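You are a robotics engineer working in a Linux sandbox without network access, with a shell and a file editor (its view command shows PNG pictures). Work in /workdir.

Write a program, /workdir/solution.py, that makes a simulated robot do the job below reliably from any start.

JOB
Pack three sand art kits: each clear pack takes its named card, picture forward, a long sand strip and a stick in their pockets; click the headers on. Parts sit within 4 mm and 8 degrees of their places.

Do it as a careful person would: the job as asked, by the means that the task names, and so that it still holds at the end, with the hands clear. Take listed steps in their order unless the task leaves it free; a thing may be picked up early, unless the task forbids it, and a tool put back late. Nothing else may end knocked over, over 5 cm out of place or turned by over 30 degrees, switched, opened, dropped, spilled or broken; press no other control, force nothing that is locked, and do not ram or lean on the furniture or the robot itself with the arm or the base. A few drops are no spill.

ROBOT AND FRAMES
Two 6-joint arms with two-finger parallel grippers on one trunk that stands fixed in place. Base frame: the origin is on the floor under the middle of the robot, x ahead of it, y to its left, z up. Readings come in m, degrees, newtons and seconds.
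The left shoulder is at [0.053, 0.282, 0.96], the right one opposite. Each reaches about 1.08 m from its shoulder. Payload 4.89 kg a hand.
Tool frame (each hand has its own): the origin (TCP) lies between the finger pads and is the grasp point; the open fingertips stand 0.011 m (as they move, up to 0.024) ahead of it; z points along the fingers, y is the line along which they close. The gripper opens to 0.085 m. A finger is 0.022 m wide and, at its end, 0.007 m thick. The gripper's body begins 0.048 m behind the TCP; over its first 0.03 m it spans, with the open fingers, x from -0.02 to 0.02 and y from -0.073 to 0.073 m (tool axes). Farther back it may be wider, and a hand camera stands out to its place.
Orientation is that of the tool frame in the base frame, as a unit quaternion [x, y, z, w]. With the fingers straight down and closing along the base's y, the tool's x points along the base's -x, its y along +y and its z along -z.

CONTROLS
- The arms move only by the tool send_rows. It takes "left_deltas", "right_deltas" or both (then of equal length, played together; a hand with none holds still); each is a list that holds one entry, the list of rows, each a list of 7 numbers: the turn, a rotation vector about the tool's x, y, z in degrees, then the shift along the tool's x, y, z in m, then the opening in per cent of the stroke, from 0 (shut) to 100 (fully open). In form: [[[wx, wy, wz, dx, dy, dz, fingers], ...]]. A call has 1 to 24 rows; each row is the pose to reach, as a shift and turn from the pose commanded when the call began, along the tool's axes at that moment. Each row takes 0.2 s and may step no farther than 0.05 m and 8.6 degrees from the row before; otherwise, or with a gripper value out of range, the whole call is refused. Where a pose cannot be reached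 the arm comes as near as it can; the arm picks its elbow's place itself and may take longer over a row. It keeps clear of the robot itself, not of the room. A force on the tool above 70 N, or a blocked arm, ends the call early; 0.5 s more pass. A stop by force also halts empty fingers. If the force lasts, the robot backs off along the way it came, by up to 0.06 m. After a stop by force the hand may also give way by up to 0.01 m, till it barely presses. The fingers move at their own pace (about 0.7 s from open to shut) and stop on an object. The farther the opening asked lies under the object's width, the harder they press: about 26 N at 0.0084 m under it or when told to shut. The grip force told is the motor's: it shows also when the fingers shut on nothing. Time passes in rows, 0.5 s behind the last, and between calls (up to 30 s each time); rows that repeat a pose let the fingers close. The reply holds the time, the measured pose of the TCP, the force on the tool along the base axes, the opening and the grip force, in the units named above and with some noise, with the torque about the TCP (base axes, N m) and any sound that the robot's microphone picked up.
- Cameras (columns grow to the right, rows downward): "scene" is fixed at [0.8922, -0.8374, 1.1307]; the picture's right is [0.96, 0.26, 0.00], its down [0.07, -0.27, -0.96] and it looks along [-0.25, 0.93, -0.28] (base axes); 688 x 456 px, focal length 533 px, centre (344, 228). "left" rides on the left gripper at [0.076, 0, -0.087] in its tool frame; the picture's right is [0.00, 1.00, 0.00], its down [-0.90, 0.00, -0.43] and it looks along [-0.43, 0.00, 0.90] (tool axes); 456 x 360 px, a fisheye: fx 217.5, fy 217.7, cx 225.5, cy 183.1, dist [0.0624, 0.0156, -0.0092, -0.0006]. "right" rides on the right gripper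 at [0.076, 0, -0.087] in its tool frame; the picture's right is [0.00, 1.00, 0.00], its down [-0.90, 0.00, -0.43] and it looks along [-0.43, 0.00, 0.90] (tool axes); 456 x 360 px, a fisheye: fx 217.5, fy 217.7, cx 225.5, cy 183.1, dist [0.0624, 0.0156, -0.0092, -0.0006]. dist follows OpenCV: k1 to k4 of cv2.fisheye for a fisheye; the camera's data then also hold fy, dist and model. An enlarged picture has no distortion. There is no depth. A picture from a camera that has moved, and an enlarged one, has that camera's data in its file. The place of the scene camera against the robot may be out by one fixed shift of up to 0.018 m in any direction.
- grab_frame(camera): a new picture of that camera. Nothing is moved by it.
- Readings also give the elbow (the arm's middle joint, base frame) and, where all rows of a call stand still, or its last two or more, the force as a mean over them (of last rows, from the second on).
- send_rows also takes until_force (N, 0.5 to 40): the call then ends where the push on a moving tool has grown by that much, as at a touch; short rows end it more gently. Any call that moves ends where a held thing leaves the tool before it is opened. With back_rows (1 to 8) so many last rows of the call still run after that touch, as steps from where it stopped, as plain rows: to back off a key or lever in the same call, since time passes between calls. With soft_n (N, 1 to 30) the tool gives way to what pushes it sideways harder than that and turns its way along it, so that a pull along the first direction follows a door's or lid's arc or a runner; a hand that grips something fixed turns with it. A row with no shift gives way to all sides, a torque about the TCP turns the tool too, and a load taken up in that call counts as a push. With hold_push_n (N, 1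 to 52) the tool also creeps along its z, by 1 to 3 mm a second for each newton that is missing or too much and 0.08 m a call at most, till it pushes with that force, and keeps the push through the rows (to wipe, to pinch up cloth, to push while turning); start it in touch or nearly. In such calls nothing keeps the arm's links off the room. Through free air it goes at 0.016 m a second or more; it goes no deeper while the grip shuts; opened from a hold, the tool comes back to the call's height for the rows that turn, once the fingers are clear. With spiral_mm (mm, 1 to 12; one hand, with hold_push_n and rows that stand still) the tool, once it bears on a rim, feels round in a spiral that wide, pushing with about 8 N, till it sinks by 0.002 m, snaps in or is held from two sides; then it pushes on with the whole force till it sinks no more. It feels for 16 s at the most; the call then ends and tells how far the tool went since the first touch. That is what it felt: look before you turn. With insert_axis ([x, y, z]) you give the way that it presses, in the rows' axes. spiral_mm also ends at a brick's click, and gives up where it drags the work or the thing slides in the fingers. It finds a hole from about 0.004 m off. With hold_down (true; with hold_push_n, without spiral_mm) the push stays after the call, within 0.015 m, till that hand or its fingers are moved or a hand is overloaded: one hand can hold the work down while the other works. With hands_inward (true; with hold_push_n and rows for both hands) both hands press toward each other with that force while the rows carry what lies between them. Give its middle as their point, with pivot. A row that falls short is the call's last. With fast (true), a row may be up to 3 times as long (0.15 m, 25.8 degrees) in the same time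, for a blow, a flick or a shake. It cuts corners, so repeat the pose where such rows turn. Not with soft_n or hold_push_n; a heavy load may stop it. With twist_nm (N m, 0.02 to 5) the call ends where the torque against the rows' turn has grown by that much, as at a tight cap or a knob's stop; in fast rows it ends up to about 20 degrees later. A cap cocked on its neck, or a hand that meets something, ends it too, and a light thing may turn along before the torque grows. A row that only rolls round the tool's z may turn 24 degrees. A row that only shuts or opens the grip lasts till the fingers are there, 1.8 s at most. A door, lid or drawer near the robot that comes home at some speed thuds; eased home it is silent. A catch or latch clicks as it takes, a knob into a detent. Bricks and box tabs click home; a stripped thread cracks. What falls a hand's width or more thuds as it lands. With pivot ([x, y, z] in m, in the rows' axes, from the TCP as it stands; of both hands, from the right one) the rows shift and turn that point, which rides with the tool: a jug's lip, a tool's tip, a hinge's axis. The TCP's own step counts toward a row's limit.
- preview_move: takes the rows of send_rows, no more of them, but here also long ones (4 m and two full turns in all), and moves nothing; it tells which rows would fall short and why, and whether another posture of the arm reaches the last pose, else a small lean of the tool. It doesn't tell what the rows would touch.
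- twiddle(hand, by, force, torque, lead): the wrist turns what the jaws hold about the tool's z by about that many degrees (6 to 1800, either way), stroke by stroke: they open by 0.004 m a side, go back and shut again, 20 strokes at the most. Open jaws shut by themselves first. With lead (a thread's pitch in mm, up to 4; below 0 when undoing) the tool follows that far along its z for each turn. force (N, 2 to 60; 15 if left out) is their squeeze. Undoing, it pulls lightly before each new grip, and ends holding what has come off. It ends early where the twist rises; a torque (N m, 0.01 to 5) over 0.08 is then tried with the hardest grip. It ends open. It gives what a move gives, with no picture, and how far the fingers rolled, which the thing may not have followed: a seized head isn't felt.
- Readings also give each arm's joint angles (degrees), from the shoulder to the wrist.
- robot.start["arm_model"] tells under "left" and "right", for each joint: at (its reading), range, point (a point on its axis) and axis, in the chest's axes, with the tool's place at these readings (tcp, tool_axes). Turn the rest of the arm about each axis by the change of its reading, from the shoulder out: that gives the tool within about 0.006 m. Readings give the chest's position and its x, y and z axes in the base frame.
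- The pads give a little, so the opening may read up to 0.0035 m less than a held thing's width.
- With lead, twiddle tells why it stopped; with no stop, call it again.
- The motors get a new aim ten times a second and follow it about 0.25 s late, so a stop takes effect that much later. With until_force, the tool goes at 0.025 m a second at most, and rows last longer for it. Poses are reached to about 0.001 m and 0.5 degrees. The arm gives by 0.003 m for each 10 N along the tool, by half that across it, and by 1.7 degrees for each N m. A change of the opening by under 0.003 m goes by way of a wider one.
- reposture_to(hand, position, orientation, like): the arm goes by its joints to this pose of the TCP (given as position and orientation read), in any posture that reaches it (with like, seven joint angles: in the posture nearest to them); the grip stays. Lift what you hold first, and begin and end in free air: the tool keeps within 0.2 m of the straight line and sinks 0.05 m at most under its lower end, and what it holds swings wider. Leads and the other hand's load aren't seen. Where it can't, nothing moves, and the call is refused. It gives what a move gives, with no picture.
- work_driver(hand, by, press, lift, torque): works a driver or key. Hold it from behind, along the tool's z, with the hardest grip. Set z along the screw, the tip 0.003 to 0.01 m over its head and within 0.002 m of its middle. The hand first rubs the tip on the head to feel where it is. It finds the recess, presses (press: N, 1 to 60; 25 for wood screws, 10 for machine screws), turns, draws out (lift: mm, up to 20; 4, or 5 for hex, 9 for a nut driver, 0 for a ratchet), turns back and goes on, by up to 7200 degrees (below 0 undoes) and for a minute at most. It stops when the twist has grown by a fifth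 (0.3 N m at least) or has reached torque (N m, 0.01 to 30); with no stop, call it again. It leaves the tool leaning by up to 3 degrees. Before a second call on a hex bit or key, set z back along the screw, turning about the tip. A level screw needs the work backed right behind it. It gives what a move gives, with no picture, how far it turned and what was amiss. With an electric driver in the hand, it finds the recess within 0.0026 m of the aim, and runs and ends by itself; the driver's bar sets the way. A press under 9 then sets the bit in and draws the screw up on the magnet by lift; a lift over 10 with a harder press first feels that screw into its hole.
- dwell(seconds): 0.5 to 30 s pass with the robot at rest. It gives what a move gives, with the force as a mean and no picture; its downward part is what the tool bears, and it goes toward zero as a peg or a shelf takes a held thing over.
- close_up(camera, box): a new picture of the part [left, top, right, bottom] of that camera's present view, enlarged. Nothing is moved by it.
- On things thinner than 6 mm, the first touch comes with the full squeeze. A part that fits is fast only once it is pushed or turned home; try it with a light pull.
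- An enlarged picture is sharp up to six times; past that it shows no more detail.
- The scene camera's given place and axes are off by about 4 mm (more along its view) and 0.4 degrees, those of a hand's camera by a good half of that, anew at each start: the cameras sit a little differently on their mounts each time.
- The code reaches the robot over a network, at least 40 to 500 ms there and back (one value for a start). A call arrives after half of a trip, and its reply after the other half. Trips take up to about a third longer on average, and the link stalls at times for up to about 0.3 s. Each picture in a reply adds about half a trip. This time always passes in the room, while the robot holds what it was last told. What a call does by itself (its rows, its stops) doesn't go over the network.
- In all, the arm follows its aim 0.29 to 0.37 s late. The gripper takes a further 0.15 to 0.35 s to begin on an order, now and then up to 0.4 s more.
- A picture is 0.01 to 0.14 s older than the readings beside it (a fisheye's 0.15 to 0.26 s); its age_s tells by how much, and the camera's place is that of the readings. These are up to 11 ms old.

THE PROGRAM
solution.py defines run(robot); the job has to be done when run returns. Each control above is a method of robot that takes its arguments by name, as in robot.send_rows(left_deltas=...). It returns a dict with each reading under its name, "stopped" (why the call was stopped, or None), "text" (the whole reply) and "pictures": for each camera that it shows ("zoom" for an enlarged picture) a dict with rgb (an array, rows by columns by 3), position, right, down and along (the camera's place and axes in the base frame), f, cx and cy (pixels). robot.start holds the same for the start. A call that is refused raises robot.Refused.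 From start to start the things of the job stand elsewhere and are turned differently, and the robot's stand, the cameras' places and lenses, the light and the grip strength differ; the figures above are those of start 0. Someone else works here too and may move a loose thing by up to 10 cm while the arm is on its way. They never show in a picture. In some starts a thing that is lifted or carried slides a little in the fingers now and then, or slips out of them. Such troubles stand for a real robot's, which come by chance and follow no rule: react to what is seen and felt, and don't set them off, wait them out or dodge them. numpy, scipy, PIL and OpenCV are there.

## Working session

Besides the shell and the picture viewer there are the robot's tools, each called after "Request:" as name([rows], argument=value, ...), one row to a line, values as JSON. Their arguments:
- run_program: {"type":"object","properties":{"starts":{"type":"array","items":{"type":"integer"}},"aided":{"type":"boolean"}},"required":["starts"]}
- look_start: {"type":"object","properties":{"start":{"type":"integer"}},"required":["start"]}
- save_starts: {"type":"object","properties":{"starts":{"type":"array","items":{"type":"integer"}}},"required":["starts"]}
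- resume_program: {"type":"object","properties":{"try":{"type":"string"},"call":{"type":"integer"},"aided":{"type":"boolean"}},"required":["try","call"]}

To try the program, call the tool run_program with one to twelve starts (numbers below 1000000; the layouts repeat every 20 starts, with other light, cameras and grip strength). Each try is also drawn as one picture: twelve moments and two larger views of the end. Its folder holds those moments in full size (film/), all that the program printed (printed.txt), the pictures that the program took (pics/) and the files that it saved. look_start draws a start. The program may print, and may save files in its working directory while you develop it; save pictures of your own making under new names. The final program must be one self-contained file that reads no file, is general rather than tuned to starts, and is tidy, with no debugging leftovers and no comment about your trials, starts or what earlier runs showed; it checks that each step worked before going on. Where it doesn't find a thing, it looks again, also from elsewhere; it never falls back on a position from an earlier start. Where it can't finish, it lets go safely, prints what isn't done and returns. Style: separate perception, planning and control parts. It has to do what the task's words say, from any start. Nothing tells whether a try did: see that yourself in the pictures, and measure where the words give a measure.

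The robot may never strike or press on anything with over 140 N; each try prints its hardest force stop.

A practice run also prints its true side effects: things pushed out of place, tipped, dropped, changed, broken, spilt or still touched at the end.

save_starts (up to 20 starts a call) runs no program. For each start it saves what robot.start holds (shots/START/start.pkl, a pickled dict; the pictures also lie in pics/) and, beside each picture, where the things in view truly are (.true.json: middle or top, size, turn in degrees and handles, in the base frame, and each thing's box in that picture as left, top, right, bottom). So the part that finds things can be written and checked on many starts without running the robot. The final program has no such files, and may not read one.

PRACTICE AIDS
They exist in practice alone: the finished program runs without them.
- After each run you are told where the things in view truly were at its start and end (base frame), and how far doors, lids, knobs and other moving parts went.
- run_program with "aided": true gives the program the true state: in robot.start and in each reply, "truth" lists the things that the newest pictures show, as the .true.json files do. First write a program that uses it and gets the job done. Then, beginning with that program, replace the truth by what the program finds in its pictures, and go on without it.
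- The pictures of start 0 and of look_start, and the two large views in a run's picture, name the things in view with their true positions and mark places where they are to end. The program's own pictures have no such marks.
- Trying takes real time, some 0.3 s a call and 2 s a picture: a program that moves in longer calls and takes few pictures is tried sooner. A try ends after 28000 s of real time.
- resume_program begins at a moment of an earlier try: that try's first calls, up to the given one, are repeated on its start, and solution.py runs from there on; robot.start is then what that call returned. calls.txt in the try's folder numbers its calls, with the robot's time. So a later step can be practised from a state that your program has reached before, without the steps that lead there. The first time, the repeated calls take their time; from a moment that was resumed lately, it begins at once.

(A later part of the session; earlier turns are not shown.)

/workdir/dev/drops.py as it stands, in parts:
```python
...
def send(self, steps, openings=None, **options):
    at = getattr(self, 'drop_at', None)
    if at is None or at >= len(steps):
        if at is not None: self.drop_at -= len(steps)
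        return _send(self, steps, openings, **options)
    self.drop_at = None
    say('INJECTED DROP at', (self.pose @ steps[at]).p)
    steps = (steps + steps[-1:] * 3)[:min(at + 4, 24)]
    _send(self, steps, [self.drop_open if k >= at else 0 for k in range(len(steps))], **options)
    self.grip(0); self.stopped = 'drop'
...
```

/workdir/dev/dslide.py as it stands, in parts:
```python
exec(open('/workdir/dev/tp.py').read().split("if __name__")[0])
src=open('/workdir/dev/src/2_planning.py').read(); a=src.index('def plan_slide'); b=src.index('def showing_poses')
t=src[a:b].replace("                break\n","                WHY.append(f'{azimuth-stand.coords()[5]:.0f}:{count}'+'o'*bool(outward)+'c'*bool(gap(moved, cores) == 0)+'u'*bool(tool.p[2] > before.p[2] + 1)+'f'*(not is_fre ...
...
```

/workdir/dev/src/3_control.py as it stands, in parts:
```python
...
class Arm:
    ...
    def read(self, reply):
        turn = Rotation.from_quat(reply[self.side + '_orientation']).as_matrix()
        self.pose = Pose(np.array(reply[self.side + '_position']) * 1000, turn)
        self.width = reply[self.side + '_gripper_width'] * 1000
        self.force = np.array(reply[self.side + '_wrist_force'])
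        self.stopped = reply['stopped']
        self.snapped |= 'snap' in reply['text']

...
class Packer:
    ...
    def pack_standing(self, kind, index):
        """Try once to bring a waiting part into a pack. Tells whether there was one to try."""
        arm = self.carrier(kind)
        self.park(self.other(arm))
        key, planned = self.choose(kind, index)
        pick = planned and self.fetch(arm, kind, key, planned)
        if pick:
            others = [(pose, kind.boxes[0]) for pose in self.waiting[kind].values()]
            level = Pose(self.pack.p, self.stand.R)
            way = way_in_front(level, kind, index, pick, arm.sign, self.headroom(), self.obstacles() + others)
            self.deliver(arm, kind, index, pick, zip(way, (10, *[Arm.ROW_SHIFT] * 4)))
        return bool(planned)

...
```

```bash
cd /workdir; for d in runs/046*; do [ -f $d/said.txt ] || continue; echo "== $d"; grep -E "INJECTED| T " $d/said.txt | sed -E 's/^[0-9]+ //; s/INJECTED DROP at//; s/np.float64//g; s/ +/ /g' | tr '\n' ' ' | sed -E 's/\) /)\n/g' | cut -c1-130; done | head -120; cat layouts.txt | head -60 | cut -c1-200
```

```text
== runs/046_start580
 [ 748.3 -193.9 876.2] T header (38,-316,-19,108)
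 [ 808.8 -141.1 877.7] T header (36,-254,5,108)
 [ 892.8 -306.9 877.7] T header []  [719.9 220.8 988.3] T strip (29,25,-784,90)
 [720. 131.8 921.4] T strip (-46,-12,-24,90)
 [720. 34.8 990.4] T strip (-56,-80,-11,65)
 [717.8 178.8 982.4] T stick (-57,20,-20,82)
 [720.9 -43.4 926.4] T stick (18,-160,-26,90)
 [720.9 -43.4 926.4] T stick (-18,-86,0,90)
 [760.5 395. 939.3] T card (5,286,-5,90)
 [828.1 344.1 939.2] T card (131,226,-24,93)
 [724.2 20.1 939.2] T card (-135,-73,-786,90)
== runs/046_start583
 [602.1 59.9 961.7] T header (-181,113,-779,108)
 [ 733.8 -335.3 878.1] T header (47,-361,-19,108)
 [ 681.5 -245.5 878. ] T header (-96,-80,-19,108)
 [620.5 6.6 921.2] T strip (-58,75,-24,90)
 [620.9 -93. 921.5] T strip (-41,-97,-24,90)
 [ 620. -202.8 921.4] T strip (-79,-165,-24,90)
 [620.9 33.1 926.4] T stick (-44,64,-26,90)
 [ 672.2 -291.1 926.4] T stick (57,-232,-2,90)
 [ 620.9 -160.9 926.4] T stick (-36,-170,-7,108)
 [624.5 127.2 939.1] T card (-60,178,-10,76)
 [693.4 183.8 939.9] T card (-67,179,-11,77)
 [ 624.2 -129.9 1038.2] T card (-26,-97,37,12)
== runs/046_start584
 [ 801.7 -299.4 877.4] T header (-2,-343,-19,108)
 [752.3 -20.4 877.7] T header (-54,-38,-6,0)
 [ 752.1 -191.7 877. ] T header (-58,-94,2,110)
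 [770. 124.7 920.7] T strip (-64,111,-24,90)
 [770. -5.5 921.6] T strip (-24,-4,14,27)
 [ 772.1 -123.8 921.7] T strip (-2,-172,-24,90)
 [770.9 -27.1 926.2] T stick (-25,-11,23,29)
T stick []  [ 770.9 -110.9 1010.4] T stick (33,-178,0,88)
 [774.8 178.4 938.7] T card (-29,152,28,31)
 [774.2 210.6 939.2] T card (-98,146,-22,87)
 [774.5 183. 938.8] T card (-7,194,-6,84)
== runs/046_start587
 [752.2 115.1 960.2] T header (-58,20,-6,0)
 [752.1 62.9 961.7] T header (-13,-185,6,108)
 [752.1 -34.1 961.7] T header (-100,-114,-19,108)
 [769.8 62.1 919.1] T strip (-40,71,-24,90)
 [769.9 5.6 921.5] T strip (-63,-39,-24,90)
 [769.3 -14.8 955.2] T strip (-64,-63,-24,90)
T stick [] T stick []  [ 882.2 -191.1 926.4] T stick (128,-273,-25,89)
 [774.2 196.3 939.4] T card (-27,126,34,15)
 [774.2 260.6 939.2] T card (-27,94,13,90)
 [774.2 -29.9 939.2] T card (-28,-101,33,20)
== runs/046_start590
 [ 652.1 -137.6 877.7] T header (-297,-300,-779,108)
 [ 747. -136.5 877.3] T header (57,-151,-3,94)
T header (100,-365,-6,0)
 [ 670. -147.1 921.4] T strip (-1,-305,-24,90)
 [670. 81.8 921.4] T strip (-67,19,-24,90)
 [670. -15.2 921.4] T strip (-380,12,-784,90)
 [ 670.9 -119.7 926. ] T stick (-60,-138,-26,90)
T stick []  [ 782.2 -191.1 926.4] T stick (124,-267,-25,90)
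 [722.1 372.1 939.2] T card (11,304,37,5)
 [674.4 182.9 939.8] T card (-25,117,30,16)
 [674.4 170.1 939.1] T card (-26,87,30,17)
== runs/046_start593
 [ 702.1 -101. 877.6] T header (-107,4,-6,0)
 [ 703.7 -255. 877.8] T header (-49,-173,23,57)
 [ 741.1 -337. 877.9] T header (85,-307,-19,108)
T strip []  [ 720. -252.8 921.4] T strip (-50,-134,-16,90)
T strip (58,-96,-24,90)
T stick [] T stick []  [ 721.2 -210.4 954.4] T stick (-45,-111,-9,67)
 [723.7 77.8 938.8] T card (-41,72,-7,88)
 [724.2 -82.9 939.2] T card (-43,9,21,36)
 [724.7 121.9 938.1] T card (11,190,-3,80)
== runs/046_start597
 [651.6 135.5 878.3] T header (-51,5,-6,0)
 [679.2 -87.1 878.2] T header (-27,-208,18,0)
 [ 809. -218.1 877.5] T header (101,-336,-6,0)
T strip [] T strip []  [670. -52.8 921.4] T strip (-57,-146,-11,65)
T stick []  [670.9 86.1 926.4] T stick (-21,-38,16,45)
 [ 670.9 -10.9 1010.4] T stick (-105,-108,-26,90)
 [709.2 394.3 940.2] T card (5,290,-5,90)
 [674.2 310.6 939.2] T card (-89,198,-24,96)
 [674.3 168.1 939.3] T card (-25,92,35,19)
== 0 [0.5803, 0.2607, 1.0763] [0.5269, -0.1909, 1.0953] [ 0.8922 -0.8374  1.1307] 532.6 217.5
    car card [0.815, 0.342, 0.824] -90.0 3 ;    clear triple pack [0.756, 0.115, 0.829] -90.0 2 ;    deer card [0.703, 0.498, 0.824] -90.0 3 ;    fish card [0.759, 0.42, 0.824] -90.0 3 ;    bamboo sti
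== 1 [0.5537, 0.2645, 1.1131] [0.5353, -0.1657, 1.1108] [ 1.1476 -0.7258  1.1646] 516.7 217.5
    car card [0.765, 0.342, 0.824] -90.0 3 ;    clear triple pack [0.706, 0.115, 0.829] -90.0 2 ;    deer card [0.653, 0.498, 0.824] -90.0 3 ;    fish card [0.709, 0.42, 0.824] -90.0 3 ;    bamboo sti
== 2 [0.5116, 0.2295, 1.1486] [0.5099, -0.2321, 1.1241] [ 0.216  -0.7871  1.3097] 622.1 217.5
    car card [0.765, 0.242, 0.824] -90.0 3 ;    clear triple pack [0.706, 0.015, 0.829] -90.0 2 ;    deer card [0.653, 0.398, 0.824] -90.0 3 ;    fish card [0.709, 0.32, 0.824] -90.0 3 ;    bamboo sti
== 3 [0.5545, 0.0816, 1.1059] [0.6907, -0.408, 1.067] [ 1.145  -0.7371  1.2029] 525.8 217.5
    car card [0.715, 0.192, 0.824] -90.0 3 ;    clear triple pack [0.656, -0.035, 0.829] -90.0 2 ;    deer card [0.603, 0.348, 0.824] -90.0 3 ;    fish card [0.659, 0.27, 0.824] -90.0 3 ;   ?? {'name'
    bamboo stick [0.604, -0.289, 0.809] -90.0 3;    bamboo stick [0.664, -0.289, 0.809] -90.0 3;    bamboo stick [0.724, -0.289, 0.809] -90.0 3;    sand strip [0.602, -0.245, 0.798] -90.0 0;    sand s
== 4 [0.5368, 0.1624, 1.1688] [0.615, -0.4242, 1.1624] [ 0.1316 -0.6556  1.1805] 626.4 217.5
    car card [0.865, 0.242, 0.824] -90.0 3 ;    deer card [0.753, 0.398, 0.824] -90.0 3 ;    fish card [0.809, 0.32, 0.824] -90.0 3 ;    bamboo stick [0.754, -0.239, 0.809] -90.0 3;    bamboo stick [0
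== 5 [0.5483, 0.1163, 1.1493] [0.5037, -0.371, 1.1654] [ 0.1618 -0.7316  1.3186] 626.4 217.5
    car card [0.865, 0.142, 0.824] -90.0 3 ;    deer card [0.753, 0.298, 0.824] -90.0 3 ;    fish card [0.809, 0.22, 0.824] -90.0 3 ;    bamboo stick [0.754, -0.339, 0.809] -90.0 3;    bamboo stick [0
== 6 [0.5761, 0.2322, 1.0673] [0.5249, -0.1972, 1.1472] [1.3883 0.6285 1.1903] 605.4 217.5
    car card [0.765, 0.342, 0.824] -90.0 3 ;    clear triple pack [0.706, 0.115, 0.829] -90.0 2 ;    deer card [0.653, 0.498, 0.824] -90.0 3 ;    fish card [0.709, 0.42, 0.824] -90.0 3 ;    bamboo sti
== 7 [0.5313, 0.1784, 1.117] [0.6013, -0.2453, 1.1185] [ 1.2954 -0.69    1.2853] 521.4 217.5
    car card [0.865, 0.292, 0.824] -90.0 3 ;    clear triple pack [0.806, 0.065, 0.829] -90.0 2 ;    deer card [0.753, 0.448, 0.824] -90.0 3 ;    fish card [0.809, 0.37, 0.824] -90.0 3 ;    bamboo sti
== 8 [0.5901, 0.1477, 1.1153] [0.5423, -0.2571, 1.1541] [1.4736 0.3933 1.2618] 555.9 217.5
    car card [0.815, 0.242, 0.824] -90.0 3 ;    clear triple pack [0.756, 0.015, 0.829] -90.0 2 ;    deer card [0.703, 0.398, 0.824] -90.0 3 ;    fish card [0.759, 0.32, 0.824] -90.0 3 ;    bamboo sti
== 9 [0.5859, 0.1832, 1.0793] [0.6234, -0.3139, 1.0926] [ 0.9976 -0.846   1.326 ] 469.5 217.5
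    car card [0.715, 0.192, 0.824] -90.0 3 ;    clear triple pack [0.656, -0.035, 0.829] -90.0 2 ;    deer card [0.603, 0.348, 0.824] -90.0 3 ;    fish card [0.659, 0.27, 0.824] -90.0 3 ;   ?? {'name'
    large usb plug [0.855, 0.154, 0.763] -90.0 0 ;    bamboo stick [0.604, -0.289, 0.809] -90.0 3;    bamboo stick [0.664, -0.289, 0.809] -90.0 3;    bamboo stick [0.724, -0.289, 0.809] -90.0 3;    sa
== 10 [0.4593, 0.1186, 1.1739] [0.5075, -0.2376, 1.1121] [ 1.0902 -0.7096  1.1716] 528.3 217.5
    car card [0.765, 0.292, 0.824] -90.0 3 ;    clear triple pack [0.706, 0.065, 0.829] -90.0 2 ;    deer card [0.653, 0.448, 0.824] -90.0 3 ;    fish card [0.709, 0.37, 0.824] -90.0 3 ;    bamboo sti
== 11 [0.5932, 0.1497, 1.0803] [0.5093, -0.234, 1.1602] [ 1.0612 -0.6499  1.2811] 522.8 217.5
    car card [0.765, 0.242, 0.824] -90.0 3 ;    clear triple pack [0.706, 0.015, 0.829] -90.0 2 ;    deer card [0.653, 0.398, 0.824] -90.0 3 ;    fish card [0.709, 0.32, 0.824] -90.0 3 ;    large usb 
== 12 [0.5373, 0.1599, 1.1074] [0.4517, -0.3319, 1.1567] [1.4866 0.3053 1.3006] 572.3 217.5
    car card [0.815, 0.192, 0.824] -90.0 3 ;    clear triple pack [0.756, -0.035, 0.829] -90.0 2 ;    deer card [0.703, 0.348, 0.824] -90.0 3 ;    fish card [0.759, 0.27, 0.824] -90.0 3 ;    bamboo st
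== 13 [0.4674, 0.0796, 1.141] [0.5567, -0.3483, 1.1236] [1.4461 0.3127 1.3207] 598.4 217.5
    car card [0.815, 0.142, 0.824] -90.0 3 ;    clear triple pack [0.756, -0.085, 0.829] -90.0 2 ;    deer card [0.703, 0.298, 0.824] -90.0 3 ;    fish card [0.759, 0.22, 0.824] -90.0 3 ;    bamboo st
== 14 [0.5331, 0.1728, 1.1723] [0.5983, -0.36, 1.159] [ 1.0007 -1.1953  1.2155] 626.4 217.5
    car card [0.815, 0.242, 0.824] -90.0 3 ;    clear triple pack [0.756, 0.015, 0.829] -90.0 2 ;    deer card [0.703, 0.398, 0.824] -90.0 3 ;    fish card [0.759, 0.32, 0.824] -90.0 3 ;    bamboo sti
== 15 [0.4706, 0.059, 1.1384] [0.6598, -0.3745, 1.1091] [ 1.1819 -0.8526  1.2019] 511.1 217.5
    car card [0.865, 0.192, 0.824] -90.0 3 ;    deer card [0.753, 0.348, 0.824] -90.0 3 ;    fish card [0.809, 0.27, 0.824] -90.0 3 ;    bamboo stick [0.754, -0.289, 0.809] -90.0 3;    bamboo stick [0
== 16 [0.5281, 0.1881, 1.1726] [0.5459, -0.2545, 1.0884] [ 1.6266 -0.0942  1.3098] 559.8 217.5
    car card [0.915, 0.242, 0.824] -90.0 3 ;    deer card [0.803, 0.398, 0.824] -90.0 3 ;    fish card [0.859, 0.32, 0.824] -90.0 3 ;    bamboo stick [0.804, -0.239, 0.809] -90.0 3;    bamboo stick [0
== 17 [0.5695, 0.2474, 1.167] [0.6259, -0.2433, 1.1071] [1.4464 0.4783 1.1954] 573.6 217.5
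    car card [0.765, 0.342, 0.824] -90.0 3 ;    clear triple pack [0.706, 0.115, 0.829] -90.0 2 ;    deer card [0.653, 0.498, 0.824] -90.0 3 ;    fish card [0.709, 0.42, 0.824] -90.0 3 ;    bamboo sti
== 18 [0.5166, 0.2178, 1.1359] [0.5129, -0.2255, 1.089] [ 1.494  -0.3899  1.3519] 539.0 217.5
    car card [0.865, 0.292, 0.824] -90.0 3 ;    clear triple pack [0.806, 0.065, 0.829] -90.0 2 ;    deer card [0.753, 0.448, 0.824] -90.0 3 ;    fish card [0.809, 0.37, 0.824] -90.0 3 ;    bamboo sti
== 19 [0.5381, 0.1575, 1.1121] [0.5522, -0.2399, 1.1335] [ 1.4964 -0.2679  1.1669] 584.9 217.5
    car card [0.765, 0.292, 0.824] -90.0 3 ;    clear triple pack [0.706, 0.065, 0.829] -90.0 2 ;    deer card [0.653, 0.448, 0.824] -90.0 3 ;    fish card [0.709, 0.37, 0.824] -90.0 3 ;    bamboo sti
```

```bash
cd /workdir/dev; cp -r src src_low; cp src_v7/0_geometry.py src_v7/3_control.py src/; python3 - <<'E'
import re
a=open('src_v7/2_planning.py').read(); b=open('src/2_planning.py').read()
def fn(t,name):
    i=t.index('def '+name); j=t.index('\n\n\n',i); return t[i:j]
b=b.replace(fn(b,'way_in_front'),fn(a,'way_in_front')); open('src/2_planning.py','w').write(b)
E
diff -r src_v7 src; cat drops.py; cat spy.py | head -120; sed -n 296,372p src/3_control.py
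```

```text
diff -r src_v7/2_planning.py src/2_planning.py
305,306c305,306
< def pushing_starts(kind, part, lane, turns, obstacles):
<     """Poses of a shut hand just behind a part on a lane, or on a stick, which rolls; each with the point that it pushes."""
---
> def pushing_starts(kind, part, lane, turns, obstacles, gap):
>     """Poses of a shut hand a gap behind a part on a lane, or on a stick, which rolls; each with the point that it pushes."""
308c308
<     for ahead, turn in itertools.product((-3, 9, 19) if kind is STICK else (-3,), turns):
---
>     for ahead, turn in itertools.product((-gap, 9, 19) if kind is STICK else (-gap,), turns):
365c365
<     merits = {}
---
>     merits, gap = {}, 2.5 + leeway
380c380
<         starts = ((tool, point) for tool, point in pushing_starts(kind, part, lane, turns, obstacles)
---
>         starts = ((tool, point) for tool, point in pushing_starts(kind, part, lane, turns, obstacles, gap)
390c390
<                     yield merit(laid_down(kind, moved, floors)) - doubt, start, (count + 0.6) * step
---
>                     yield merit(laid_down(kind, moved, floors)) - doubt, start, count * step + gap * lane.R[:, 0]
# practice harness: the fingers open once for each part somewhere on its way
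import random
_send = Arm.send
def send(self, steps, openings=None, **options):
    at = getattr(self, 'drop_at', None)
    if at is None or at >= len(steps):
        if at is not None: self.drop_at -= len(steps)
        return _send(self, steps, openings, **options)
    self.drop_at = None
    say('INJECTED DROP at', (self.pose @ steps[at]).p)
    steps = (steps + steps[-1:] * 3)[:min(at + 4, 24)]
    _send(self, steps, [self.drop_open if k >= at else 0 for k in range(len(steps))], **options)
    self.grip(0); self.stopped = 'drop'
Arm.send = send
_deliver = Packer.deliver
def deliver(self, arm, kind, index, pick, way):
    way = list(way)
    if way[0][1] == 10 and not self.astray:
        goal = waiting_pose(self.pack, kind, index) @ pick.hold
        n0 = len(glide(arm.pose, pick.way[0], 10, 7)) + 2
        legs = [w for w, _ in way] + [goal]
        n2 = sum(len(glide(a, b, 40, 7)) + 2 for a, b in zip(legs, legs[1:]))
        arm.drop_at, arm.drop_open = n0 + self.rnd.randrange(1, n2 - 4), kind.thickness + (4.5 if kind is CARD else 2.6)
        self.astray = True
    try:
        return _deliver(self, arm, kind, index, pick, way)
    finally:
        arm.drop_at = None
Packer.deliver = deliver
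IGNORE = []
def tell_truth(P, kind):
    at = P.lost_at.get(kind, P.stand.p)
    arm = P.left if at[1] > 0 else P.right
    P.park(P.other(arm)); arm.opening = STROKE
    P.travel(arm, viewpoint((min(at[0], 800), at[1], 760), 420, 72, 0))
    r = arm.robot.grab_frame(camera=arm.side)
    T = [t for t in r.get('truth', []) if kind.name in t['name'] and all(np.linalg.norm(np.array(t['centre']) * 1000 - p) > 8 for p in IGNORE)
         and not (abs(rel(P, np.array(t['centre']) * 1000)[0] + 1) < 8 and abs(rel(P, np.array(t['centre']) * 1000)[1]) < 140 and (t['tilt'] < 5 or t['tilt'] > 175))]
    say('  TRUTH', [(t['name'], rel(P, np.array(t['centre']) * 1000), t['yaw'], t['tilt']) for t in T])
    note('drop', kind, r.get('truth'), arm.view(r['pictures'][arm.side]))
    return [np.array(t['centre']) * 1000 for t in T]
_spots = search_spots
def search_spots(stand, origin): return _spots(stand, origin)[:8]
_fallen = spot_fallen
def spot_fallen(views, kind, *a):
    return [r for r in _fallen(views, kind, *a) if all(np.linalg.norm(r @ kind.middle - p) > 22 for p in IGNORE)]
_around = Packer.around_stray
def around_stray(self, kind):
    return _around(self, kind) + [(Pose(p - (0, 0, 59), self.stand.R), CARD.boxes[0]) for p in IGNORE if kind is CARD and p[2] > 815]
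Packer.around_stray = around_stray
def run(robot):
    t0 = time.time()
    P = Packer(robot); P.find_stand()
    P.rnd = random.Random(int(abs(robot.start['left_wrist_force'][0] * 1e4) + P.stand.p[0] * 1000 + robot.start['left_position'][0] * 1e4))
    note('stand', P.stand, P.pack)
    for kind in KINDS:
        lost = []
        for index in (0, 1, 2):
            if (kind, index) in P.done or time.time() - t0 > 4800: continue
            P.astray = False; P.vain[kind] = 0
            for turn in (0, 1):
                if not P.choose(kind, index)[1]: P.waiting[kind] = P.survey(P.carrier(kind), kind, turn)
            key, _ = P.choose(kind, index)
            IGNORE[:] = lost + [p @ kind.middle for k, p in P.waiting[kind].items() if k != key]
            before = len(P.missing(kind))
            P.pack_part(kind, index, 0) if False else P.pack_standing(kind, index)
            if len(P.missing(kind)) == before:
                T = tell_truth(P, kind)
                if not T or T[0][2] > 700:
                    P.waiting[kind] = {k: p for k, p in P.survey(P.carrier(kind), kind, 0).items() if all(np.linalg.norm(p @ kind.middle - q) > 22 for q in IGNORE)}
                    if P.waiting[kind]: say('RESULT', kind.name, 'standing'); P.pack_standing(kind, index)
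                    P.waiting[kind] = {}
                    for _ in range(6):
                        if len(P.missing(kind)) < before or not P.recover(kind) and P.vain[kind] != 1: break
                    say('RESULT', kind.name, 'recovered' if len(P.missing(kind)) < before else 'LOST', 'wall', round(time.time() - t0))
                if len(P.missing(kind)) == before:
                    lost += tell_truth(P, kind); P.done.add((kind, index))
    P.park(P.left); P.park(P.right)
SPY = ['camera_mount', 'spot_stand', 'measure_stand', 'spot_parts', 'measure_parts', 'measure_header', 'measure_pack', 'measure_across', 'measure_rim', 'measure_along', 'name_prints', 'is_in_place', 'spot_fallen', 'measure_fallen', 'read_card']
SAID = []
CLOCK = [0, 0]
def say(*a):
    SAID.append(f'{CLOCK[0]:.0f} ' + ' '.join(str(np.round(x, 1)) if isinstance(x, (np.ndarray, float)) else str(x) for x in a))
    open('said.txt', 'w').write('\n'.join(SAID) + '\n')
def after(cls, name):
    def deco(hook):
        f = getattr(cls, name)
        def g(self, *a, **k):
            out = f(self, *a, **k)
            hook(self, out, *a, **k)
            return out
        setattr(cls, name, g)
    return deco
@after(Arm, 'read')
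def _(self, out, reply):
    CLOCK[0] = reply['clock']
    extra = [l for l in reply['text'].split('\n') if l.strip() and not l.startswith(('left_', 'right_', 'left joints', 'right joints', 'chest', 'clock'))]
    if extra and reply['clock']: say('    !', self.side, self.pose.p, self.width, ' | '.join(extra)[:130])
@after(Arm, 'move')
def _(self, ok, *g, **k):
    if not ok: say('    short', self.side, self.pose.coords(), g[-1].coords())
@after(Arm, 'grip')
def _(self, out, o):
    if o == 0: say('  grip', self.width, self.force)
@after(Packer, 'choose')
def _(self, out, kind, index):
    if out[1]: say('choose', kind.name, index, round(out[1].cost), np.round(self.waiting[kind][out[0]].coords()).astype(int).tolist())
@after(Packer, 'survey')
def _(self, out, arm, kind, turn):
    say('survey', kind.name, turn, {k: np.round(v.coords()[[0, 1, 5]]).tolist() for k, v in out.items()})
@after(Packer, 'line_up')
def _(self, held, arm, kind, index, old, nudge):
    say('  lined', nudge, held and (pocket_pose(self.pack, kind, index, 0).inv() @ arm.pose @ held).coords(), 'slid', held and (old.inv() @ held).coords(), 'pack', (self.stand.inv() @ self.pack).coords()[[0, 5]])
@after(Packer, 'sink')
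def _(self, out, arm, held, depth, force, pace):
    say('  sink', float(depth), float(self.depth(arm, held)), arm.force, 'x', (self.pack.inv() @ arm.pose @ held).p[0])
@after(Packer, 'fetch')
def _(self, out, *a):
    if not out: say('  FETCH FAILED')
@after(Packer, 'put_back')
def _(self, out, *a):
    say('  PUT BACK')
@after(Arm, 'holds')
def _(self, out, width):
    if not out: say('  NOT HELD', self.side, width, self.pose.p, self.width)
@after(Packer, 'make_sure')
def _(self, out, arm, kind, index, let_go=True):
    say('  sure' if out else '  NOT SURE', kind.name, index)
@after(Packer, 'push_home')
def _(self, out, *a):
    say('  PUSHED HOME')
def rel(P, p): return np.round(P.stand.inv() @ p).astype(int).tolist()
@after(Packer, 'look_for_strays')
def _(self, out, kind, spot, reach, doubt):
    say('  strays', kind.name, rel(self, spot), reach, len(out[0]), [rel(self, r @ kind.middle) for r in out[1]])
@after(Packer, 'search')
def _(self, out, kind):
    out = out and out[0]
    say('SEARCH', kind.name, out and rel(self, out @ kind.middle), out and Rotation.from_matrix(out.R).as_euler('ZYZ', degrees=True))
@after(Packer, 'choose_pinch')
def _(self, out, kind, part):
    arm, pick = out
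    say('PINCH PLAN', arm and arm.side, pick and round(pick.cost), pick and pick.width, pick and pick.grasp.coords())
@after(Arm, 'take')
def _(self, out, pick, **k):
    say('  take', self.side, out, 'off', pick.grasp.inv() @ self.pose.p, self.width, self.force)
@after(Packer, 'identify')
def _(self, out, arm, pinch):
    say('IDENTIFY', out and out[0])
@after(Packer, 'hand_over')
def _(self, out, giver, kind, index, pinch):
    say('HAND OVER', bool(out))
@after(Packer, 'after_drop')
def _(self, out, arm, kind, index, pick):
    say('AFTER DROP', kind.name, index, rel(self, self.lost_at[kind]))
@after(Arm, 'wipe')
def _(self, out, shift):
    say('WIPE', self.side, shift, self.pose.p, self.force, 'lean', round(np.degrees(np.arccos(min(1, -self.pose.R[2, 2])))))
@after(Packer, 'slide')
def _(self, out, *a):
    if not out: say('NO SLIDE')
_init = Arm.__init__
def _with_lens(self, robot, side):
    if side not in robot.start['pictures']:
        robot.start['pictures'][side] = robot.grab_frame(camera=side)['pictures'][side]
    _init(self, robot, side)
Arm.__init__ = _with_lens
        """What a hand has to keep clear of, but for the header that it takes."""
        headers = [(pose, b) for pose in self.waiting[HEADER].values() if pose is not taken for b in HEADER.boxes]
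        return [(self.stand, COUNTER)] + self.fixtures() + headers

    def headroom(self):
        """How high over the rims a part is carried."""
        return 50 if self.headers_on() else 25

    def goals(self, kind, index):
        return waiting_pose(self.pack, kind, index), pocket_pose(self.pack, kind, index, 0)

    def choose(self, kind, index):
        """The waiting part that suits the pack best, with the way to pick it."""
        sign, height = self.carrier(kind).sign, self.pack.p[2] + self.headroom()
        picks = [(key, pick) for key, part in self.waiting[kind].items() if kind is not CARD or key == self.names[index]
                 if (pick := plan_pick(kind, part, sign, self.goals(kind, index), height, self.obstacles(part)))]
        return min(picks, key=lambda item: item[1].cost + item[1].grasp.p[0] / 100, default=(None, None))

    def hover(self, arm, pick):
        arm.opening = pick.opening
        return self.travel(arm, pick.way[-1]) and arm.move(*pick.way[-2::-1], pick.hover)

    def fetch(self, arm, kind, key, pick):
        """Grasp a waiting part. Gives the pick as it was made, or None if the hand stayed empty."""
        expected = found = self.waiting[kind].pop(key)
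        if not self.hover(arm, pick):
            return None
        if kind is HEADER:      # headers stand loose: see from close by that this one is still there
            found = self.inspect_header(arm, expected)
        if found and near(found, expected, 6, 4):
            pick = pick.moved(found @ expected.inv())
            if (found is expected or arm.move(pick.hover)) and arm.take(pick):
                return pick
            self.tried.append(pick.grasp.p)
        elif found:
            self.waiting[kind][key] = found
        if key not in self.waiting[kind]:
            self.waiting[kind] = {}
        arm.move(pick.way[0], pace=15)
        self.travel(arm, pick.way[-1])
        return None

    # ---------------------------------------------------------------------- inserting

    def check_hold(self, arm, behind=0):
        if not arm.holds(self.load[arm].width):
            del self.load[arm]
            raise Dropped(arm.pose.p + behind)

    def carry(self, arm, *goals, **options):
        """Move with a part in hand and see that it is still there. Tells whether the goal was reached."""
        start = arm.pose.p
        arrived = arm.move(*goals, **options)
        self.check_hold(arm, unit(start - arm.pose.p) * min(140, np.linalg.norm(start - arm.pose.p)))
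        return arrived

    def sight_along(self, arm, kind, index, held):
        """The part's pose in the hand as the watching hand sees it against the rim, or None."""
        watcher = self.other(arm)
        view = watcher.look_at(self.pack @ (lattice(0, (-62, 62), (-32, 88)) + (0, PACK_OFFSETS[index], 0)))
        rim = measure_rim(view, self.pack)
        part = rim and measure_along(view, kind, rim @ self.pack.inv() @ arm.pose @ held)
        return part and arm.pose.inv() @ self.pack @ rim.inv() @ part

    def line_up(self, arm, kind, index, held, nudge):
        """Measure pack and part and bring the part's foot just over its pocket. Gives its pose in the hand, or None."""
        waiting = waiting_pose(self.pack, kind, index) @ held.inv()
        looking = raised_to_look(self.pack, waiting, arm.sign)
        self.carry(arm, looking)
        self.travel(self.other(arm), front_viewpoint(self.pack, index))
        edge = self.pack @ lattice(9, PACK_OFFSETS[index] + arm.sign * np.array((95, -45)), 0)
        above = arm.look_at(np.r_[edge, arm.pose @ held @ lattice((-20, 20), 0, (0, 0.5 * kind.height))])
        pack = measure_pack(above, self.stand, [i for i in range(3) if (HEADER, i) not in self.done])
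        if looking is not waiting:
            self.carry(arm, waiting)
        if not pack:
            return None
```

```bash
cd /workdir/dev; cat src/2_planning.py
```

```text
# ======================================================================================
# Planning
# ======================================================================================


def heading(tool):
    """How far a hand is turned about the vertical from DOWN."""
    _, _, z, w = Rotation.from_matrix(tool.R @ DOWN.R.T).as_quat(canonical=True)
    return np.degrees(2 * np.arctan2(z, w))


def glide(start, goal, shift, turn, about=0, bow=np.zeros(3)):
    """Even steps from start to goal. The heading turns by the angle nearest to about; bow bends the line."""
    a = heading(start)
    b = a + about + (heading(goal) - a - about + 180) % 360 - 180
    swing = place(yaw=-a).R @ start.R
    change = turn_of(swing.T @ place(yaw=-b).R @ goal.R)
    length = np.linalg.norm(goal.p - start.p) + np.pi * np.linalg.norm(bow)
    count = max(length / shift, (abs(b - a) + np.linalg.norm(change)) / turn, 1)
    return [Pose(start.p + t * (goal.p - start.p) + np.sin(np.pi * t) * bow,
                 place(yaw=a + t * (b - a)).R @ swing @ Rotation.from_rotvec(t * change, degrees=True).as_matrix())
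            for t in np.linspace(0, 1, int(np.ceil(count)) + 1)[1:]]


def viewpoint(target, distance, elevation, azimuth):
    """The hand pose whose camera looks at the target from that far, that high and along that heading."""
    frame = Pose(target, place(pitch=elevation, yaw=azimuth).R)
    return frame @ Pose((-distance, 0, 0), [[0, 0, 1], [1, 0, 0], [0, 1, 0]]) @ MOUNT.inv()


def overviews(sign):
    """Hand poses for a wide look over the counter, the usual one first."""
    return [viewpoint((x, sign * y, 760), *how, sign * azimuth) for x, y, how, azimuth in (
        (950, 230, (630, 44), 0), (860, 100, (440, 68), -45), (860, 420, (480, 60), 10), (800, -80, (440, 66), -50))]


def parking(sign):
    return viewpoint((830, 400 * sign, 760), 540, 52, 0)


def shoulder(sign):
    return np.array((60, 420 * sign, 960))


def posture(tool, sign):
    """For a hand pose: the roll of the wrist, and the two joints that link the forearm to the hand."""
    wrist = tool.back(242).p
    x, y, _ = wrist - shoulder(sign)
    bearing = np.degrees(np.arctan2(y, x) + sign * np.arcsin(127 / np.hypot(x, y)))
    ahead, aside, _ = place(yaw=bearing).R.T
    link = unit(np.cross(tool.R[:, 2], aside))
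    link *= np.sign(link @ ahead)
    joint = wrist - 100 * link
    return np.degrees(np.arctan2(-link @ tool.R[:, 1], -link @ tool.R[:, 0])), joint, joint + 127 * sign * aside


def stretch(tool, sign):
    return np.linalg.norm(posture(tool, sign)[2] - shoulder(sign))


def within_reach(tool, sign):
    """Whether an arm can hold its hand there with some stretch and some wrist roll to spare."""
    roll, _, forearm_end = posture(tool, sign)
    return np.linalg.norm(forearm_end - shoulder(sign)) < 800 and abs(roll) < 170


def homeward(tool, sign):
    return unit((shoulder(sign) - tool.p) * (1, 1, 0))


def route(start, goal, sign, shift, turn):
    """A glide that does not wind up the wrist, and bends towards the shoulder where it would overstretch the arm."""
    about = posture(goal, sign)[0] - posture(start, sign)[0]
    limit = max(805, stretch(start, sign), stretch(goal, sign)) + 4
    ways = [glide(start, goal, shift, turn, about, bow * homeward(goal, sign)) for bow in (0, 40, 80, 130)]
    return next((way for way in ways if all(stretch(tool, sign) < limit for tool in way)), ways[0])


# The nearly shut hand as balls in its own frame (x, y, z, radius): fingers, knuckles, wrist plate, wrist and camera.
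HAND = np.array([(x, s * y, z, r) for s in (1, -1) for x, y, z, r in (
    (7, 9.5, 20, 4), (-7, 9.5, 20, 4), *((x, 11.5, z, 7) for x in (4, -4) for z in (13, 5, -3, -11)),
    (0, 20, -29, 14), (0, 33, -42, 18), (0, 42, -62, 21), (0, 14, -64, 21),
    (-42, 9, -89, 9), (-33, 28, -89, 9), (-14, 41, -89, 9), (14, 41, -89, 9), (33, 28, -89, 9),
    (0, 0, -120, 52), (0, 0, -160, 52), (0, 0, -205, 52), (0, 0, -245, 62), (50, 0, -108, 24), (78, 8, -96, 22))])
FINGERTIP = lattice((-11, 11), (-7, 7), FINGER_REACH - np.array((0, 6, 14, 24)))        # the edges of the shut fingers


def clearance(balls, obstacles):
    """The least gap between balls (x, y, z, radius) and obstacles (pose, box)."""
    gaps = []
    for pose, corners in obstacles:
        local = pose.inv() @ balls[:, :3]
        gaps.append(np.min(np.linalg.norm(local - np.clip(local, *corners), axis=1) - balls[:, 3]))
    return min(gaps, default=np.inf)


def hand_balls(tools, opening=11):
    x, y, z, radius = HAND.T
    moving = ramp(z, -75, -20)
    centres = np.c_[x, y + np.sign(y) * moving * (opening - 11) / 2, z - moving * (FINGER_REACH - finger_reach(opening))]
    return np.concatenate([np.c_[tool @ centres, radius] for tool in tools])


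def arm_balls(tool, sign):
    return np.array([(*joint, 65) for joint in posture(tool, sign)[1:]])


def gap_between(balls, others):
    return np.min(np.linalg.norm(balls[:, None, :3] - others[:, :3], axis=-1) - balls[:, 3:] - others[:, 3])


def lies_within(points, pose, corners, margin):
    """Whether all the points are inside a box, give or take the margin."""
    return all(clearance(np.r_[point, 0][None], [(pose, corners)]) < margin for point in points)


def search_spots(stand, origin):
    """Places on the counter whose surroundings together cover the work area, the nearest to the origin first."""
    spots = stand @ lattice((-60, 100, 250), np.arange(-600, 500, 150), -STAND_HEIGHT)
    return sorted(spots, key=lambda spot: np.linalg.norm((spot - origin)[:2] * (1.5, 1)))


def vantage_points(target, sign, blockers, turn):
    """Three hand poses, far apart, with the clearest look down at the target; every other turn gives lower ones."""
    def view_of(tool):
        eye, ring = (tool @ MOUNT).p, target + lattice((-15, 0, 15), (-15, 0, 15), 6)
        return np.sum(~np.any([pierces(pose.inv() @ eye, pose.inv() @ ring, corners, 1) for pose, corners in blockers], axis=0))

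    def spread(tool):
        return min(np.linalg.norm((tool @ MOUNT).p - (other @ MOUNT).p) for other in chosen) - 0.5 * abs(heading(tool))

    elevations, widest = (((80, 62, 48), 120), ((58, 45, 34), 60))[turn % 2]
    tools = [viewpoint(target, 340, elevation, azimuth)
             for elevation in elevations for azimuth in sorted(range(-widest, widest + 1, 20), key=abs)]
    tools = [tool for tool in tools if within_reach(tool, sign) and clearance(hand_balls([tool], STROKE), blockers) > 12]
    tools.sort(key=view_of, reverse=True)
    tools = [tool for tool in tools if view_of(tool) >= view_of(tools[:3][-1])]
    chosen = tools[:1]
    while len(chosen) < min(3, len(tools)):
        chosen.append(max(tools, key=spread))
    return sorted(chosen, key=heading)


def pocket_pose(pack, kind, index, height, across=0.0, along=0.0):
    """The pose of a part that stands in line with its pocket, its foot that high over the rim."""
    return pack @ place(kind.pocket[0] + across, kind.pocket[1] + PACK_OFFSETS[index] + along, height)


def waiting_pose(pack, kind, index):
    """Where a part is held to be measured: over the rim's front, so that the back boards show behind it."""
    return pocket_pose(pack, kind, index, 25, -13 - kind.pocket[0])


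def raised_to_look(pack, tool, sign):
    """A carrying hand, raised as far as need be for its camera to see the packs' back edge against the stand."""
    rises = np.arange(145 - (pack.inv() @ tool @ MOUNT).p[2], 4, -8)
    return next((tool.raised(rise) for rise in rises if within_reach(tool.raised(rise), sign)), tool)


def way_in_front(level, kind, index, pick, sign, height):
    """Hand poses that carry a part along the front of the packs, clear of their mouths.

    level is the pack's frame without its lean. A tall part leans slightly towards the packs, so
    that it would topple away from the counter's edge if it were lost.
    """
    def leaning(tool):
        foot = Pose((tool @ pick.hold.inv()).p, level.R)
        tools = (foot @ place(pitch=lean) @ foot.inv() @ tool for lean in ((5, 3) if kind is not HEADER else ()))
        return next((leaned for leaned in tools if within_reach(leaned, sign)), tool)

    ends = lattice(LANE - kind.boxes[0][1, 0], (sign * LANE_END, PACK_OFFSETS[index] + kind.pocket[1]), height)
    lane = [level @ Pose(end) @ pick.hold for end in ends]
    return [pick.way[0], *map(leaning, (pick.way[1], *lane))]


def front_viewpoint(pack, index, distance=225, elevation=0):
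    return viewpoint(pack @ (0, PACK_OFFSETS[index], -7), distance, elevation, pack.coords()[5])


def pushing_pose(pack, kind, index, tool):
    """Where a shut hand, turned as it is, has its lower fingertip corner on the top of a part that is home."""
    top = pocket_pose(pack, kind, index, max(kind.pocket[2] + kind.height, 0)).p
    corners = lattice((-11, 11), 0, FINGER_REACH) @ tool.R.T
    return Pose(top - corners[np.argmin(corners[:, 2])], tool.R)


def with_lean(pack, stand):
    """The pack's pose with the lean that goes with the place of its rim."""
    coords = (stand.inv() @ pack).coords()
    rocked = np.degrees((coords[0] - PACK_IN_STAND.p[0]) / PACK_ROCK_RADIUS)
    coords[4] = np.clip(PACK_IN_STAND.coords()[4] + rocked, -2, 2)
    return stand @ place(*coords)


@dataclass
class Pick:
    hold: Pose          # the hand in the part's frame
    grasp: Pose
    hover: Pose
    way: tuple          # hand poses up to the height at which the part is carried
    width: float        # of the part between the pads
    opening: float      # of the fingers before they shut
    cost: float = 0

    def moved(self, change):
        return replace(self, grasp=change @ self.grasp, hover=change @ self.hover, way=tuple(change @ tool for tool in self.way))


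def top_hold(kind, sign, tilt, offset, bite):
    """The hand in the frame of a part that it holds by the top, tilted towards its own arm."""
    return place(0, offset, kind.height - bite, roll=-sign * tilt) @ place(yaw=-90 * sign) @ DOWN.back(FINGER_REACH)


def grasp_choices(kind):
    """Ways to take a part, the plainest first: cost, flip, tilt in the pads' plane, offset, bite, lean, retreat."""
    ranges = (0,) if kind is CARD else (0, 180), range(0, 51, 5), (0,), (kind.bite,), (0,), (0, 50)
    if kind is HEADER:
        ranges = (0, 180), range(-25, 46, 5), (0, 14, -14, 26, -26, 33, -33), (kind.bite, 13), (0, 15, -15, 22, -22, 28, -28), (0, 50, 100)
    return sorted((abs(tilt - 5) + 1.5 * abs(offset) + 2 * (kind.bite - bite) + 4 * abs(lean) + 0.2 * retreat,
                   flip, tilt, offset, bite, lean, retreat)
                  for flip, tilt, offset, bite, lean, retreat in itertools.product(*ranges))


def plan_pick(kind, part, sign, goals, carry_height, obstacles):
    """The simplest grasp that takes a part from where it waits and can hold it at the goals; None if none."""
    if abs(part.coords()[4]) < 6:
        part = part @ place(z=10, pitch=-part.coords()[4]) @ place(z=-10)     # upright in its slot
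    for cost, flip, tilt, offset, bite, lean, retreat in grasp_choices(kind):
        hold, tips = top_hold(kind, sign, tilt, offset, bite), place(0, offset, kind.height - bite)
        grasp = part @ place(yaw=flip) @ tips @ place(pitch=lean) @ tips.inv() @ hold
        opening = max(13, 6 + 2 * bite * np.sin(np.radians(abs(lean)))) if kind is HEADER else kind.thickness + 22
        if clearance(hand_balls([grasp], opening), obstacles) < 2:
            continue
        hover, lift = (Pose(grasp.p + height * part.R[:, 2], grasp.R) for height in (bite + 20, 50))
        top = Pose(grasp.p + retreat * homeward(grasp, sign), grasp.R).raised(carry_height - part.p[2])
        if not all(within_reach(tool, sign) for tool in (grasp, lift, top, *(goal @ hold for goal in goals))):
            continue
        tools = glide(grasp, lift, 13, 5) + glide(lift, top, 25, 5)
        feet = [(*foot, 10) for tool in tools[3:] for foot in tool @ hold.inv() @ lattice(0, (-36, 0, 36), 12) if kind is HEADER]
        if clearance(np.array([*hand_balls(tools), *feet]), obstacles) > 2:
            return Pick(hold, grasp, hover, (lift, top), kind.thickness, opening, cost)
    return None


def pinch_choices(kind, part):
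    """Places to pinch a fallen part that leave its top free: cost, fingertips in the part's frame, width, opening."""
    if kind is HEADER:
        return [(0, place(yaw=side) @ place(-2, y, 5, pitch=90) @ place(yaw=90), 10, 22) for side in (0, 180) for y in (32, -32)]
    if kind is CARD:    # by its long edges; where one lies higher, the hand stays nearly level and reaches down to the other
        slant = np.degrees(np.arctan(part.R[2, 1] / (part.R[2, 0] or 1e-9)))
        slant = np.sign(slant) * (abs(slant) - 3.5) * (6 < abs(slant) < 36)
        low_edge = place(y=-38.5 * np.sign(part.R[2, 1] or 1), yaw=slant)
        middle = low_edge @ place(y=-low_edge.p[1] * np.cos(np.radians(slant)))
        return [(4 * rank + abs(slant), middle @ place(z=z, yaw=side) @ place(pitch=90), 77 * np.cos(np.radians(slant)), STROKE)
                for rank, z in enumerate((59, 45, 73, 30, 88, 17, 101)) for side in (0, 180)]
    heights, across = {STRIP: ((22, 12, 32), ((0, 23, 35), (180, 23, 35), (90, 6, 20), (270, 6, 20))),
                       STICK: ((35, 48, 22, 10), ((0, 3, 12), (180, 3, 12)))}[kind]
    return [(4 * rank, place(z=z, yaw=side) @ place(pitch=90), width, opening)
            for rank, z in enumerate(heights) for side, width, opening in across]


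def plan_pinches(kind, part, sign, carry_height, obstacles):
    """Every way in which a hand can pinch a fallen part."""
    poses = [part] + [part @ place(z=kind.height, roll=180)] * (kind is STICK)
    best_tilt = {CARD: 20, STICK: 30}.get(kind, 0)      # the fingertips' corners reach lower round a thin part than their flat ends
    for pose, (cost, tips, width, opening), tilt, flip in itertools.product(
            poses, pinch_choices(kind, part), range(-50, 51, 10) if kind is CARD else range(-40, 41, 10), (0, 180)):
        hold = (tips @ place(pitch=tilt) @ place(yaw=flip)).back(finger_reach(opening))
        grasp = pose @ hold
        slope = np.degrees(np.arccos(np.clip(-grasp.R[2, 2], -1, 1)))
        hover = grasp.back(30)
        top = Pose((*hover.p[:2], carry_height), hover.R)
        if slope > 75 or width > STROKE / 2 and abs(grasp.R[2, 1]) > 0.1:     # one finger would miss a card's lower edge
            continue
        if not all(within_reach(tool, sign) for tool in (grasp, hover, top)):
            continue
        if (clearance(np.r_[hand_balls([grasp.back(5 + 0.2 * abs(tilt))], opening), arm_balls(grasp, sign)], obstacles) > 0
                and clearance(hand_balls(glide(hover, top, 25, 5), opening), obstacles) > 0):
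            cost += abs(abs(tilt) - best_tilt) + 0.3 * slope + 0.03 * abs(heading(grasp))
            yield Pick(hold, grasp, hover, (hover, top), width, opening, cost)


def ground(points, obstacles):
    """The height of the highest thing under any of the points."""
    def under(pose, corners):
        local = (pose.inv() @ points)[:, :2]
        return np.any(np.all((local > corners[0, :2] - 1) & (local < corners[1, :2] + 1), axis=1))
    return max((pose @ corners[1])[2] for pose, corners in obstacles if under(pose, corners))


def laid_down(kind, part, floors):
    """The pose of a part once it has come to rest just where it is."""
    flat = place(*part @ kind.middle, pitch=kind.rest, yaw=np.degrees(np.arctan2(-part.R[0, 1], part.R[1, 1]))) @ Pose(-kind.middle)
    return flat.raised(ground(flat @ kind.middle[None], floors) - (flat @ kind.points(2))[:, 2].min())


def touching_down(tool, obstacles):
    """A shut hand, lowered until its fingertips rest on what is under them."""
    tips = tool @ lattice((-11, 0, 11), (-7, 7), FINGER_REACH)
    return tool.raised(ground(tips, obstacles) - tips[:, 2].min())


def pushing_starts(kind, part, lane, turns, obstacles, gap):
    """Poses of a shut hand a gap behind a part on a lane, or on a stick, which rolls; each with the point that it pushes."""
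    body = lane.inv() @ part @ kind.points(15)
    for ahead, turn in itertools.product((-gap, 9, 19) if kind is STICK else (-gap,), turns):
        tip = FINGERTIP @ turn.R.T @ lane.R
        tip -= tip[tip[:, 2] < tip[:, 2].min() + 1].mean(0)
        met = body[np.abs(body[:, 1]) < np.abs(tip[tip[:, 2] < 2, 1]).max() - 2]
        if len(met) and (ahead < 0 or turn.R[2, 2] < -0.99):
            point = met[np.argmin(met[:, 0] + 0.1 * np.abs(met[:, 1]))]
            lead = tip[tip[:, 2] < np.ptp(met[:, 2]) + 1, 0].max()
            tool = touching_down(Pose(lane @ (tip[0] + (point[0] + ahead - lead, 0, 0)) - turn @ FINGERTIP[0], turn.R), obstacles)
            if (tool @ FINGERTIP)[:, 2].min() < (lane @ point)[2] + 2:
                yield tool, lane @ point


def shoved(kind, part, point, shift):
    """A lying part after one of its points was moved a little: it slides and turns in the easiest way."""
    middle, radius = part @ kind.middle, 0.3 * kind.height
    lever = np.cross((0, 0, 1), point - middle) / radius
    slide = (shift - lever * (lever @ shift) / (1 + lever @ lever)) * (1, 1, 0)
    return Pose(middle + slide) @ place(yaw=np.degrees(lever @ slide / radius)) @ Pose(-middle) @ part


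def way_out(points, walls):
    """Of the points that are inside a wall, the deepest and the shortest level shift that frees it."""
    ways = [(points[0], np.zeros(3))]
    for pose, corners in walls:
        local = pose.inv() @ points
        for point in local[np.all((corners[0] < local) & (local < corners[1]), axis=1)]:
            shifts = ((face - point) * axis for face in corners for axis in np.eye(3)[:2])
            ways.append((pose @ point, pose.R @ min(shifts, key=np.linalg.norm)))
    return max(ways, key=lambda way: np.linalg.norm(way[1]))


def pushed(kind, part, point, step, walls):
    """Poses of a lying part whose point is pushed on step by step, until it jams or turns off the fingertips."""
    start, touched, body = part, part.inv() @ point, kind.points(5)
    while near(start, part, np.inf, 50):
        point = point + step
        for _ in range(6):
            part = shoved(kind, part, part @ touched, point - part @ touched)
            caught, shift = way_out(part @ body, walls)
            if np.linalg.norm(shift) < 1:
                break
            part = shoved(kind, part, caught, shift)
        else:
            return
        yield part


def plan_slide(kind, part, sign, stand, carry_height, obstacles, leeway):
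    """How a hand best pushes a part to where it is easier to pinch: merit, touch and shift; None if no way."""
    middle = part @ kind.middle
    floors = [(pose, corners) for pose, corners in obstacles if corners is COUNTER or corners is BOARD]
    things = [(pose, corners) for pose, corners in obstacles if corners is not COUNTER and corners is not BOARD]
    walls = [(pose, corners + [[2], [-2]]) for pose, corners in things if np.ptp(corners, axis=0).min() > 6]
    ledge = min(LEDGE + 18 * (kind is CARD), (stand.inv() @ middle)[0] - 1)
    turns = [Pose(R=stand.R) @ place(yaw=yaw) @ place(0, 0, 0, *lean * np.array(axis)) @ DOWN for lean in (0, 5, 12, 22, 32, 44)
             for axis in ((1, 0), (-1, 0), (0, 1), (0, -1))[:4 if lean else 1] for yaw in (0, 180, 90, -90, 45, -45, 135, -135)]
    turns = [turn for turn in turns if within_reach(Pose(middle, turn.R).back(FINGER_REACH), sign)]
    merits, gap = {}, 2.5 + leeway

    def is_free(tool):
        return (clearance(hand_balls([tool.raised(3)], 0), things) > leeway
                and within_reach(tool, sign) and clearance(arm_balls(tool, sign), things) > 0)

    def merit(pose):
        cell = tuple(np.r_[pose @ kind.middle, 50 * pose.R[:2, 2]] // 12)
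        if cell not in merits:
            pinches = itertools.islice(plan_pinches(kind, pose, sign, carry_height, obstacles), 16)
            room = clearance(np.c_[pose @ kind.core, (0, 0)], things)
            merits[cell] = len(list(pinches)) + 0.1 * min(room, 60)
        return merits[cell]

    def strokes(lane):
        starts = ((tool, point) for tool, point in pushing_starts(kind, part, lane, turns, obstacles, gap)
                  if is_free(tool) and all(is_free(tool.back(30).raised(height)) for height in range(0, 201, 40)))
        for start, point in itertools.islice(starts, 1):
            centred, step = abs((lane.inv() @ middle)[1]) < 5, lane.R @ (5, 0, 0)
            for count, moved in zip(range(1, 21), pushed(kind, part, middle if centred else point, step, walls)):
                tool = touching_down(Pose(count * step) @ start, obstacles)
                if (stand.inv() @ moved @ kind.middle)[0] < ledge or tool.p[2] > start.p[2] + 1 or not is_free(tool):
                    break
                if count % 3 == 0:
                    doubt = 0.15 * count + 4 * (1 + start.R[2, 2]) + 2 * (not centred)
                    yield merit(laid_down(kind, moved, floors)) - doubt, start, count * step + gap * lane.R[:, 0]

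    plans = []
    for aside in (0, 12, -12, 24, -24, 36, -36):
        for azimuth in stand.coords()[5] + np.arange(0, 360, 30):
            plans += strokes(place(*middle, yaw=azimuth) @ place(y=aside))
        if any(worth > 14 for worth, _, _ in plans):
            break
    if not plans:
        return None
    worth, tool, shift = max(plans, key=lambda plan: plan[0])
    hover = tool.back(30)
    return worth, Pick(Pose(), tool, hover, (hover, Pose((*hover.p[:2], carry_height), hover.R)), 0, 0), shift


def showing_poses(spot, sign, azimuth):
    """A hand that holds a card up at the spot, and the other hand looking at the card's far side."""
    return place(*spot, pitch=-70, yaw=-sign * azimuth) @ DOWN, viewpoint(spot, 270, 12, 90 * sign)


def plan_handover(kind, spot, pinch, sign, goals):
    """The pose in which one hand offers a pinched part, and how the other hand takes it by its top; None if none."""
    opening = kind.thickness + (18 if kind is HEADER else 34)
    offsets = (14, -14) if kind is HEADER else (0,)
    facing = place(yaw=-np.degrees(np.arctan2(pinch.hold.R[1, 2], pinch.hold.R[0, 2]))) @ Pose(-kind.middle)
    for tilt, lean, azimuth, flip, offset in itertools.product(
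            range(5, 41, 5), (20, 0, 35), (90, 70, 50, 110, 130), (0,) if kind is CARD else (0, 180), offsets):
        hold = top_hold(kind, -sign, tilt, offset, kind.bite)
        part = place(*spot, pitch=-lean) @ place(pitch=45, yaw=-sign * azimuth) @ facing
        offer, grasp = part @ pinch.hold, part @ place(yaw=flip) @ hold
        way = (grasp.back(130), goals[0].raised(50) @ hold)
        if (within_reach(offer, sign) and max(offer.R[2, 2], grasp.R[2, 2]) < -0.3
                and all(within_reach(tool, -sign) for tool in (grasp, *way, *(goal @ hold for goal in goals)))
                and gap_between(hand_balls([offer], pinch.opening), hand_balls([grasp], opening)) > 5):
            return offer, Pick(hold, grasp, grasp.back(45), way, kind.thickness, opening)
    return None
```

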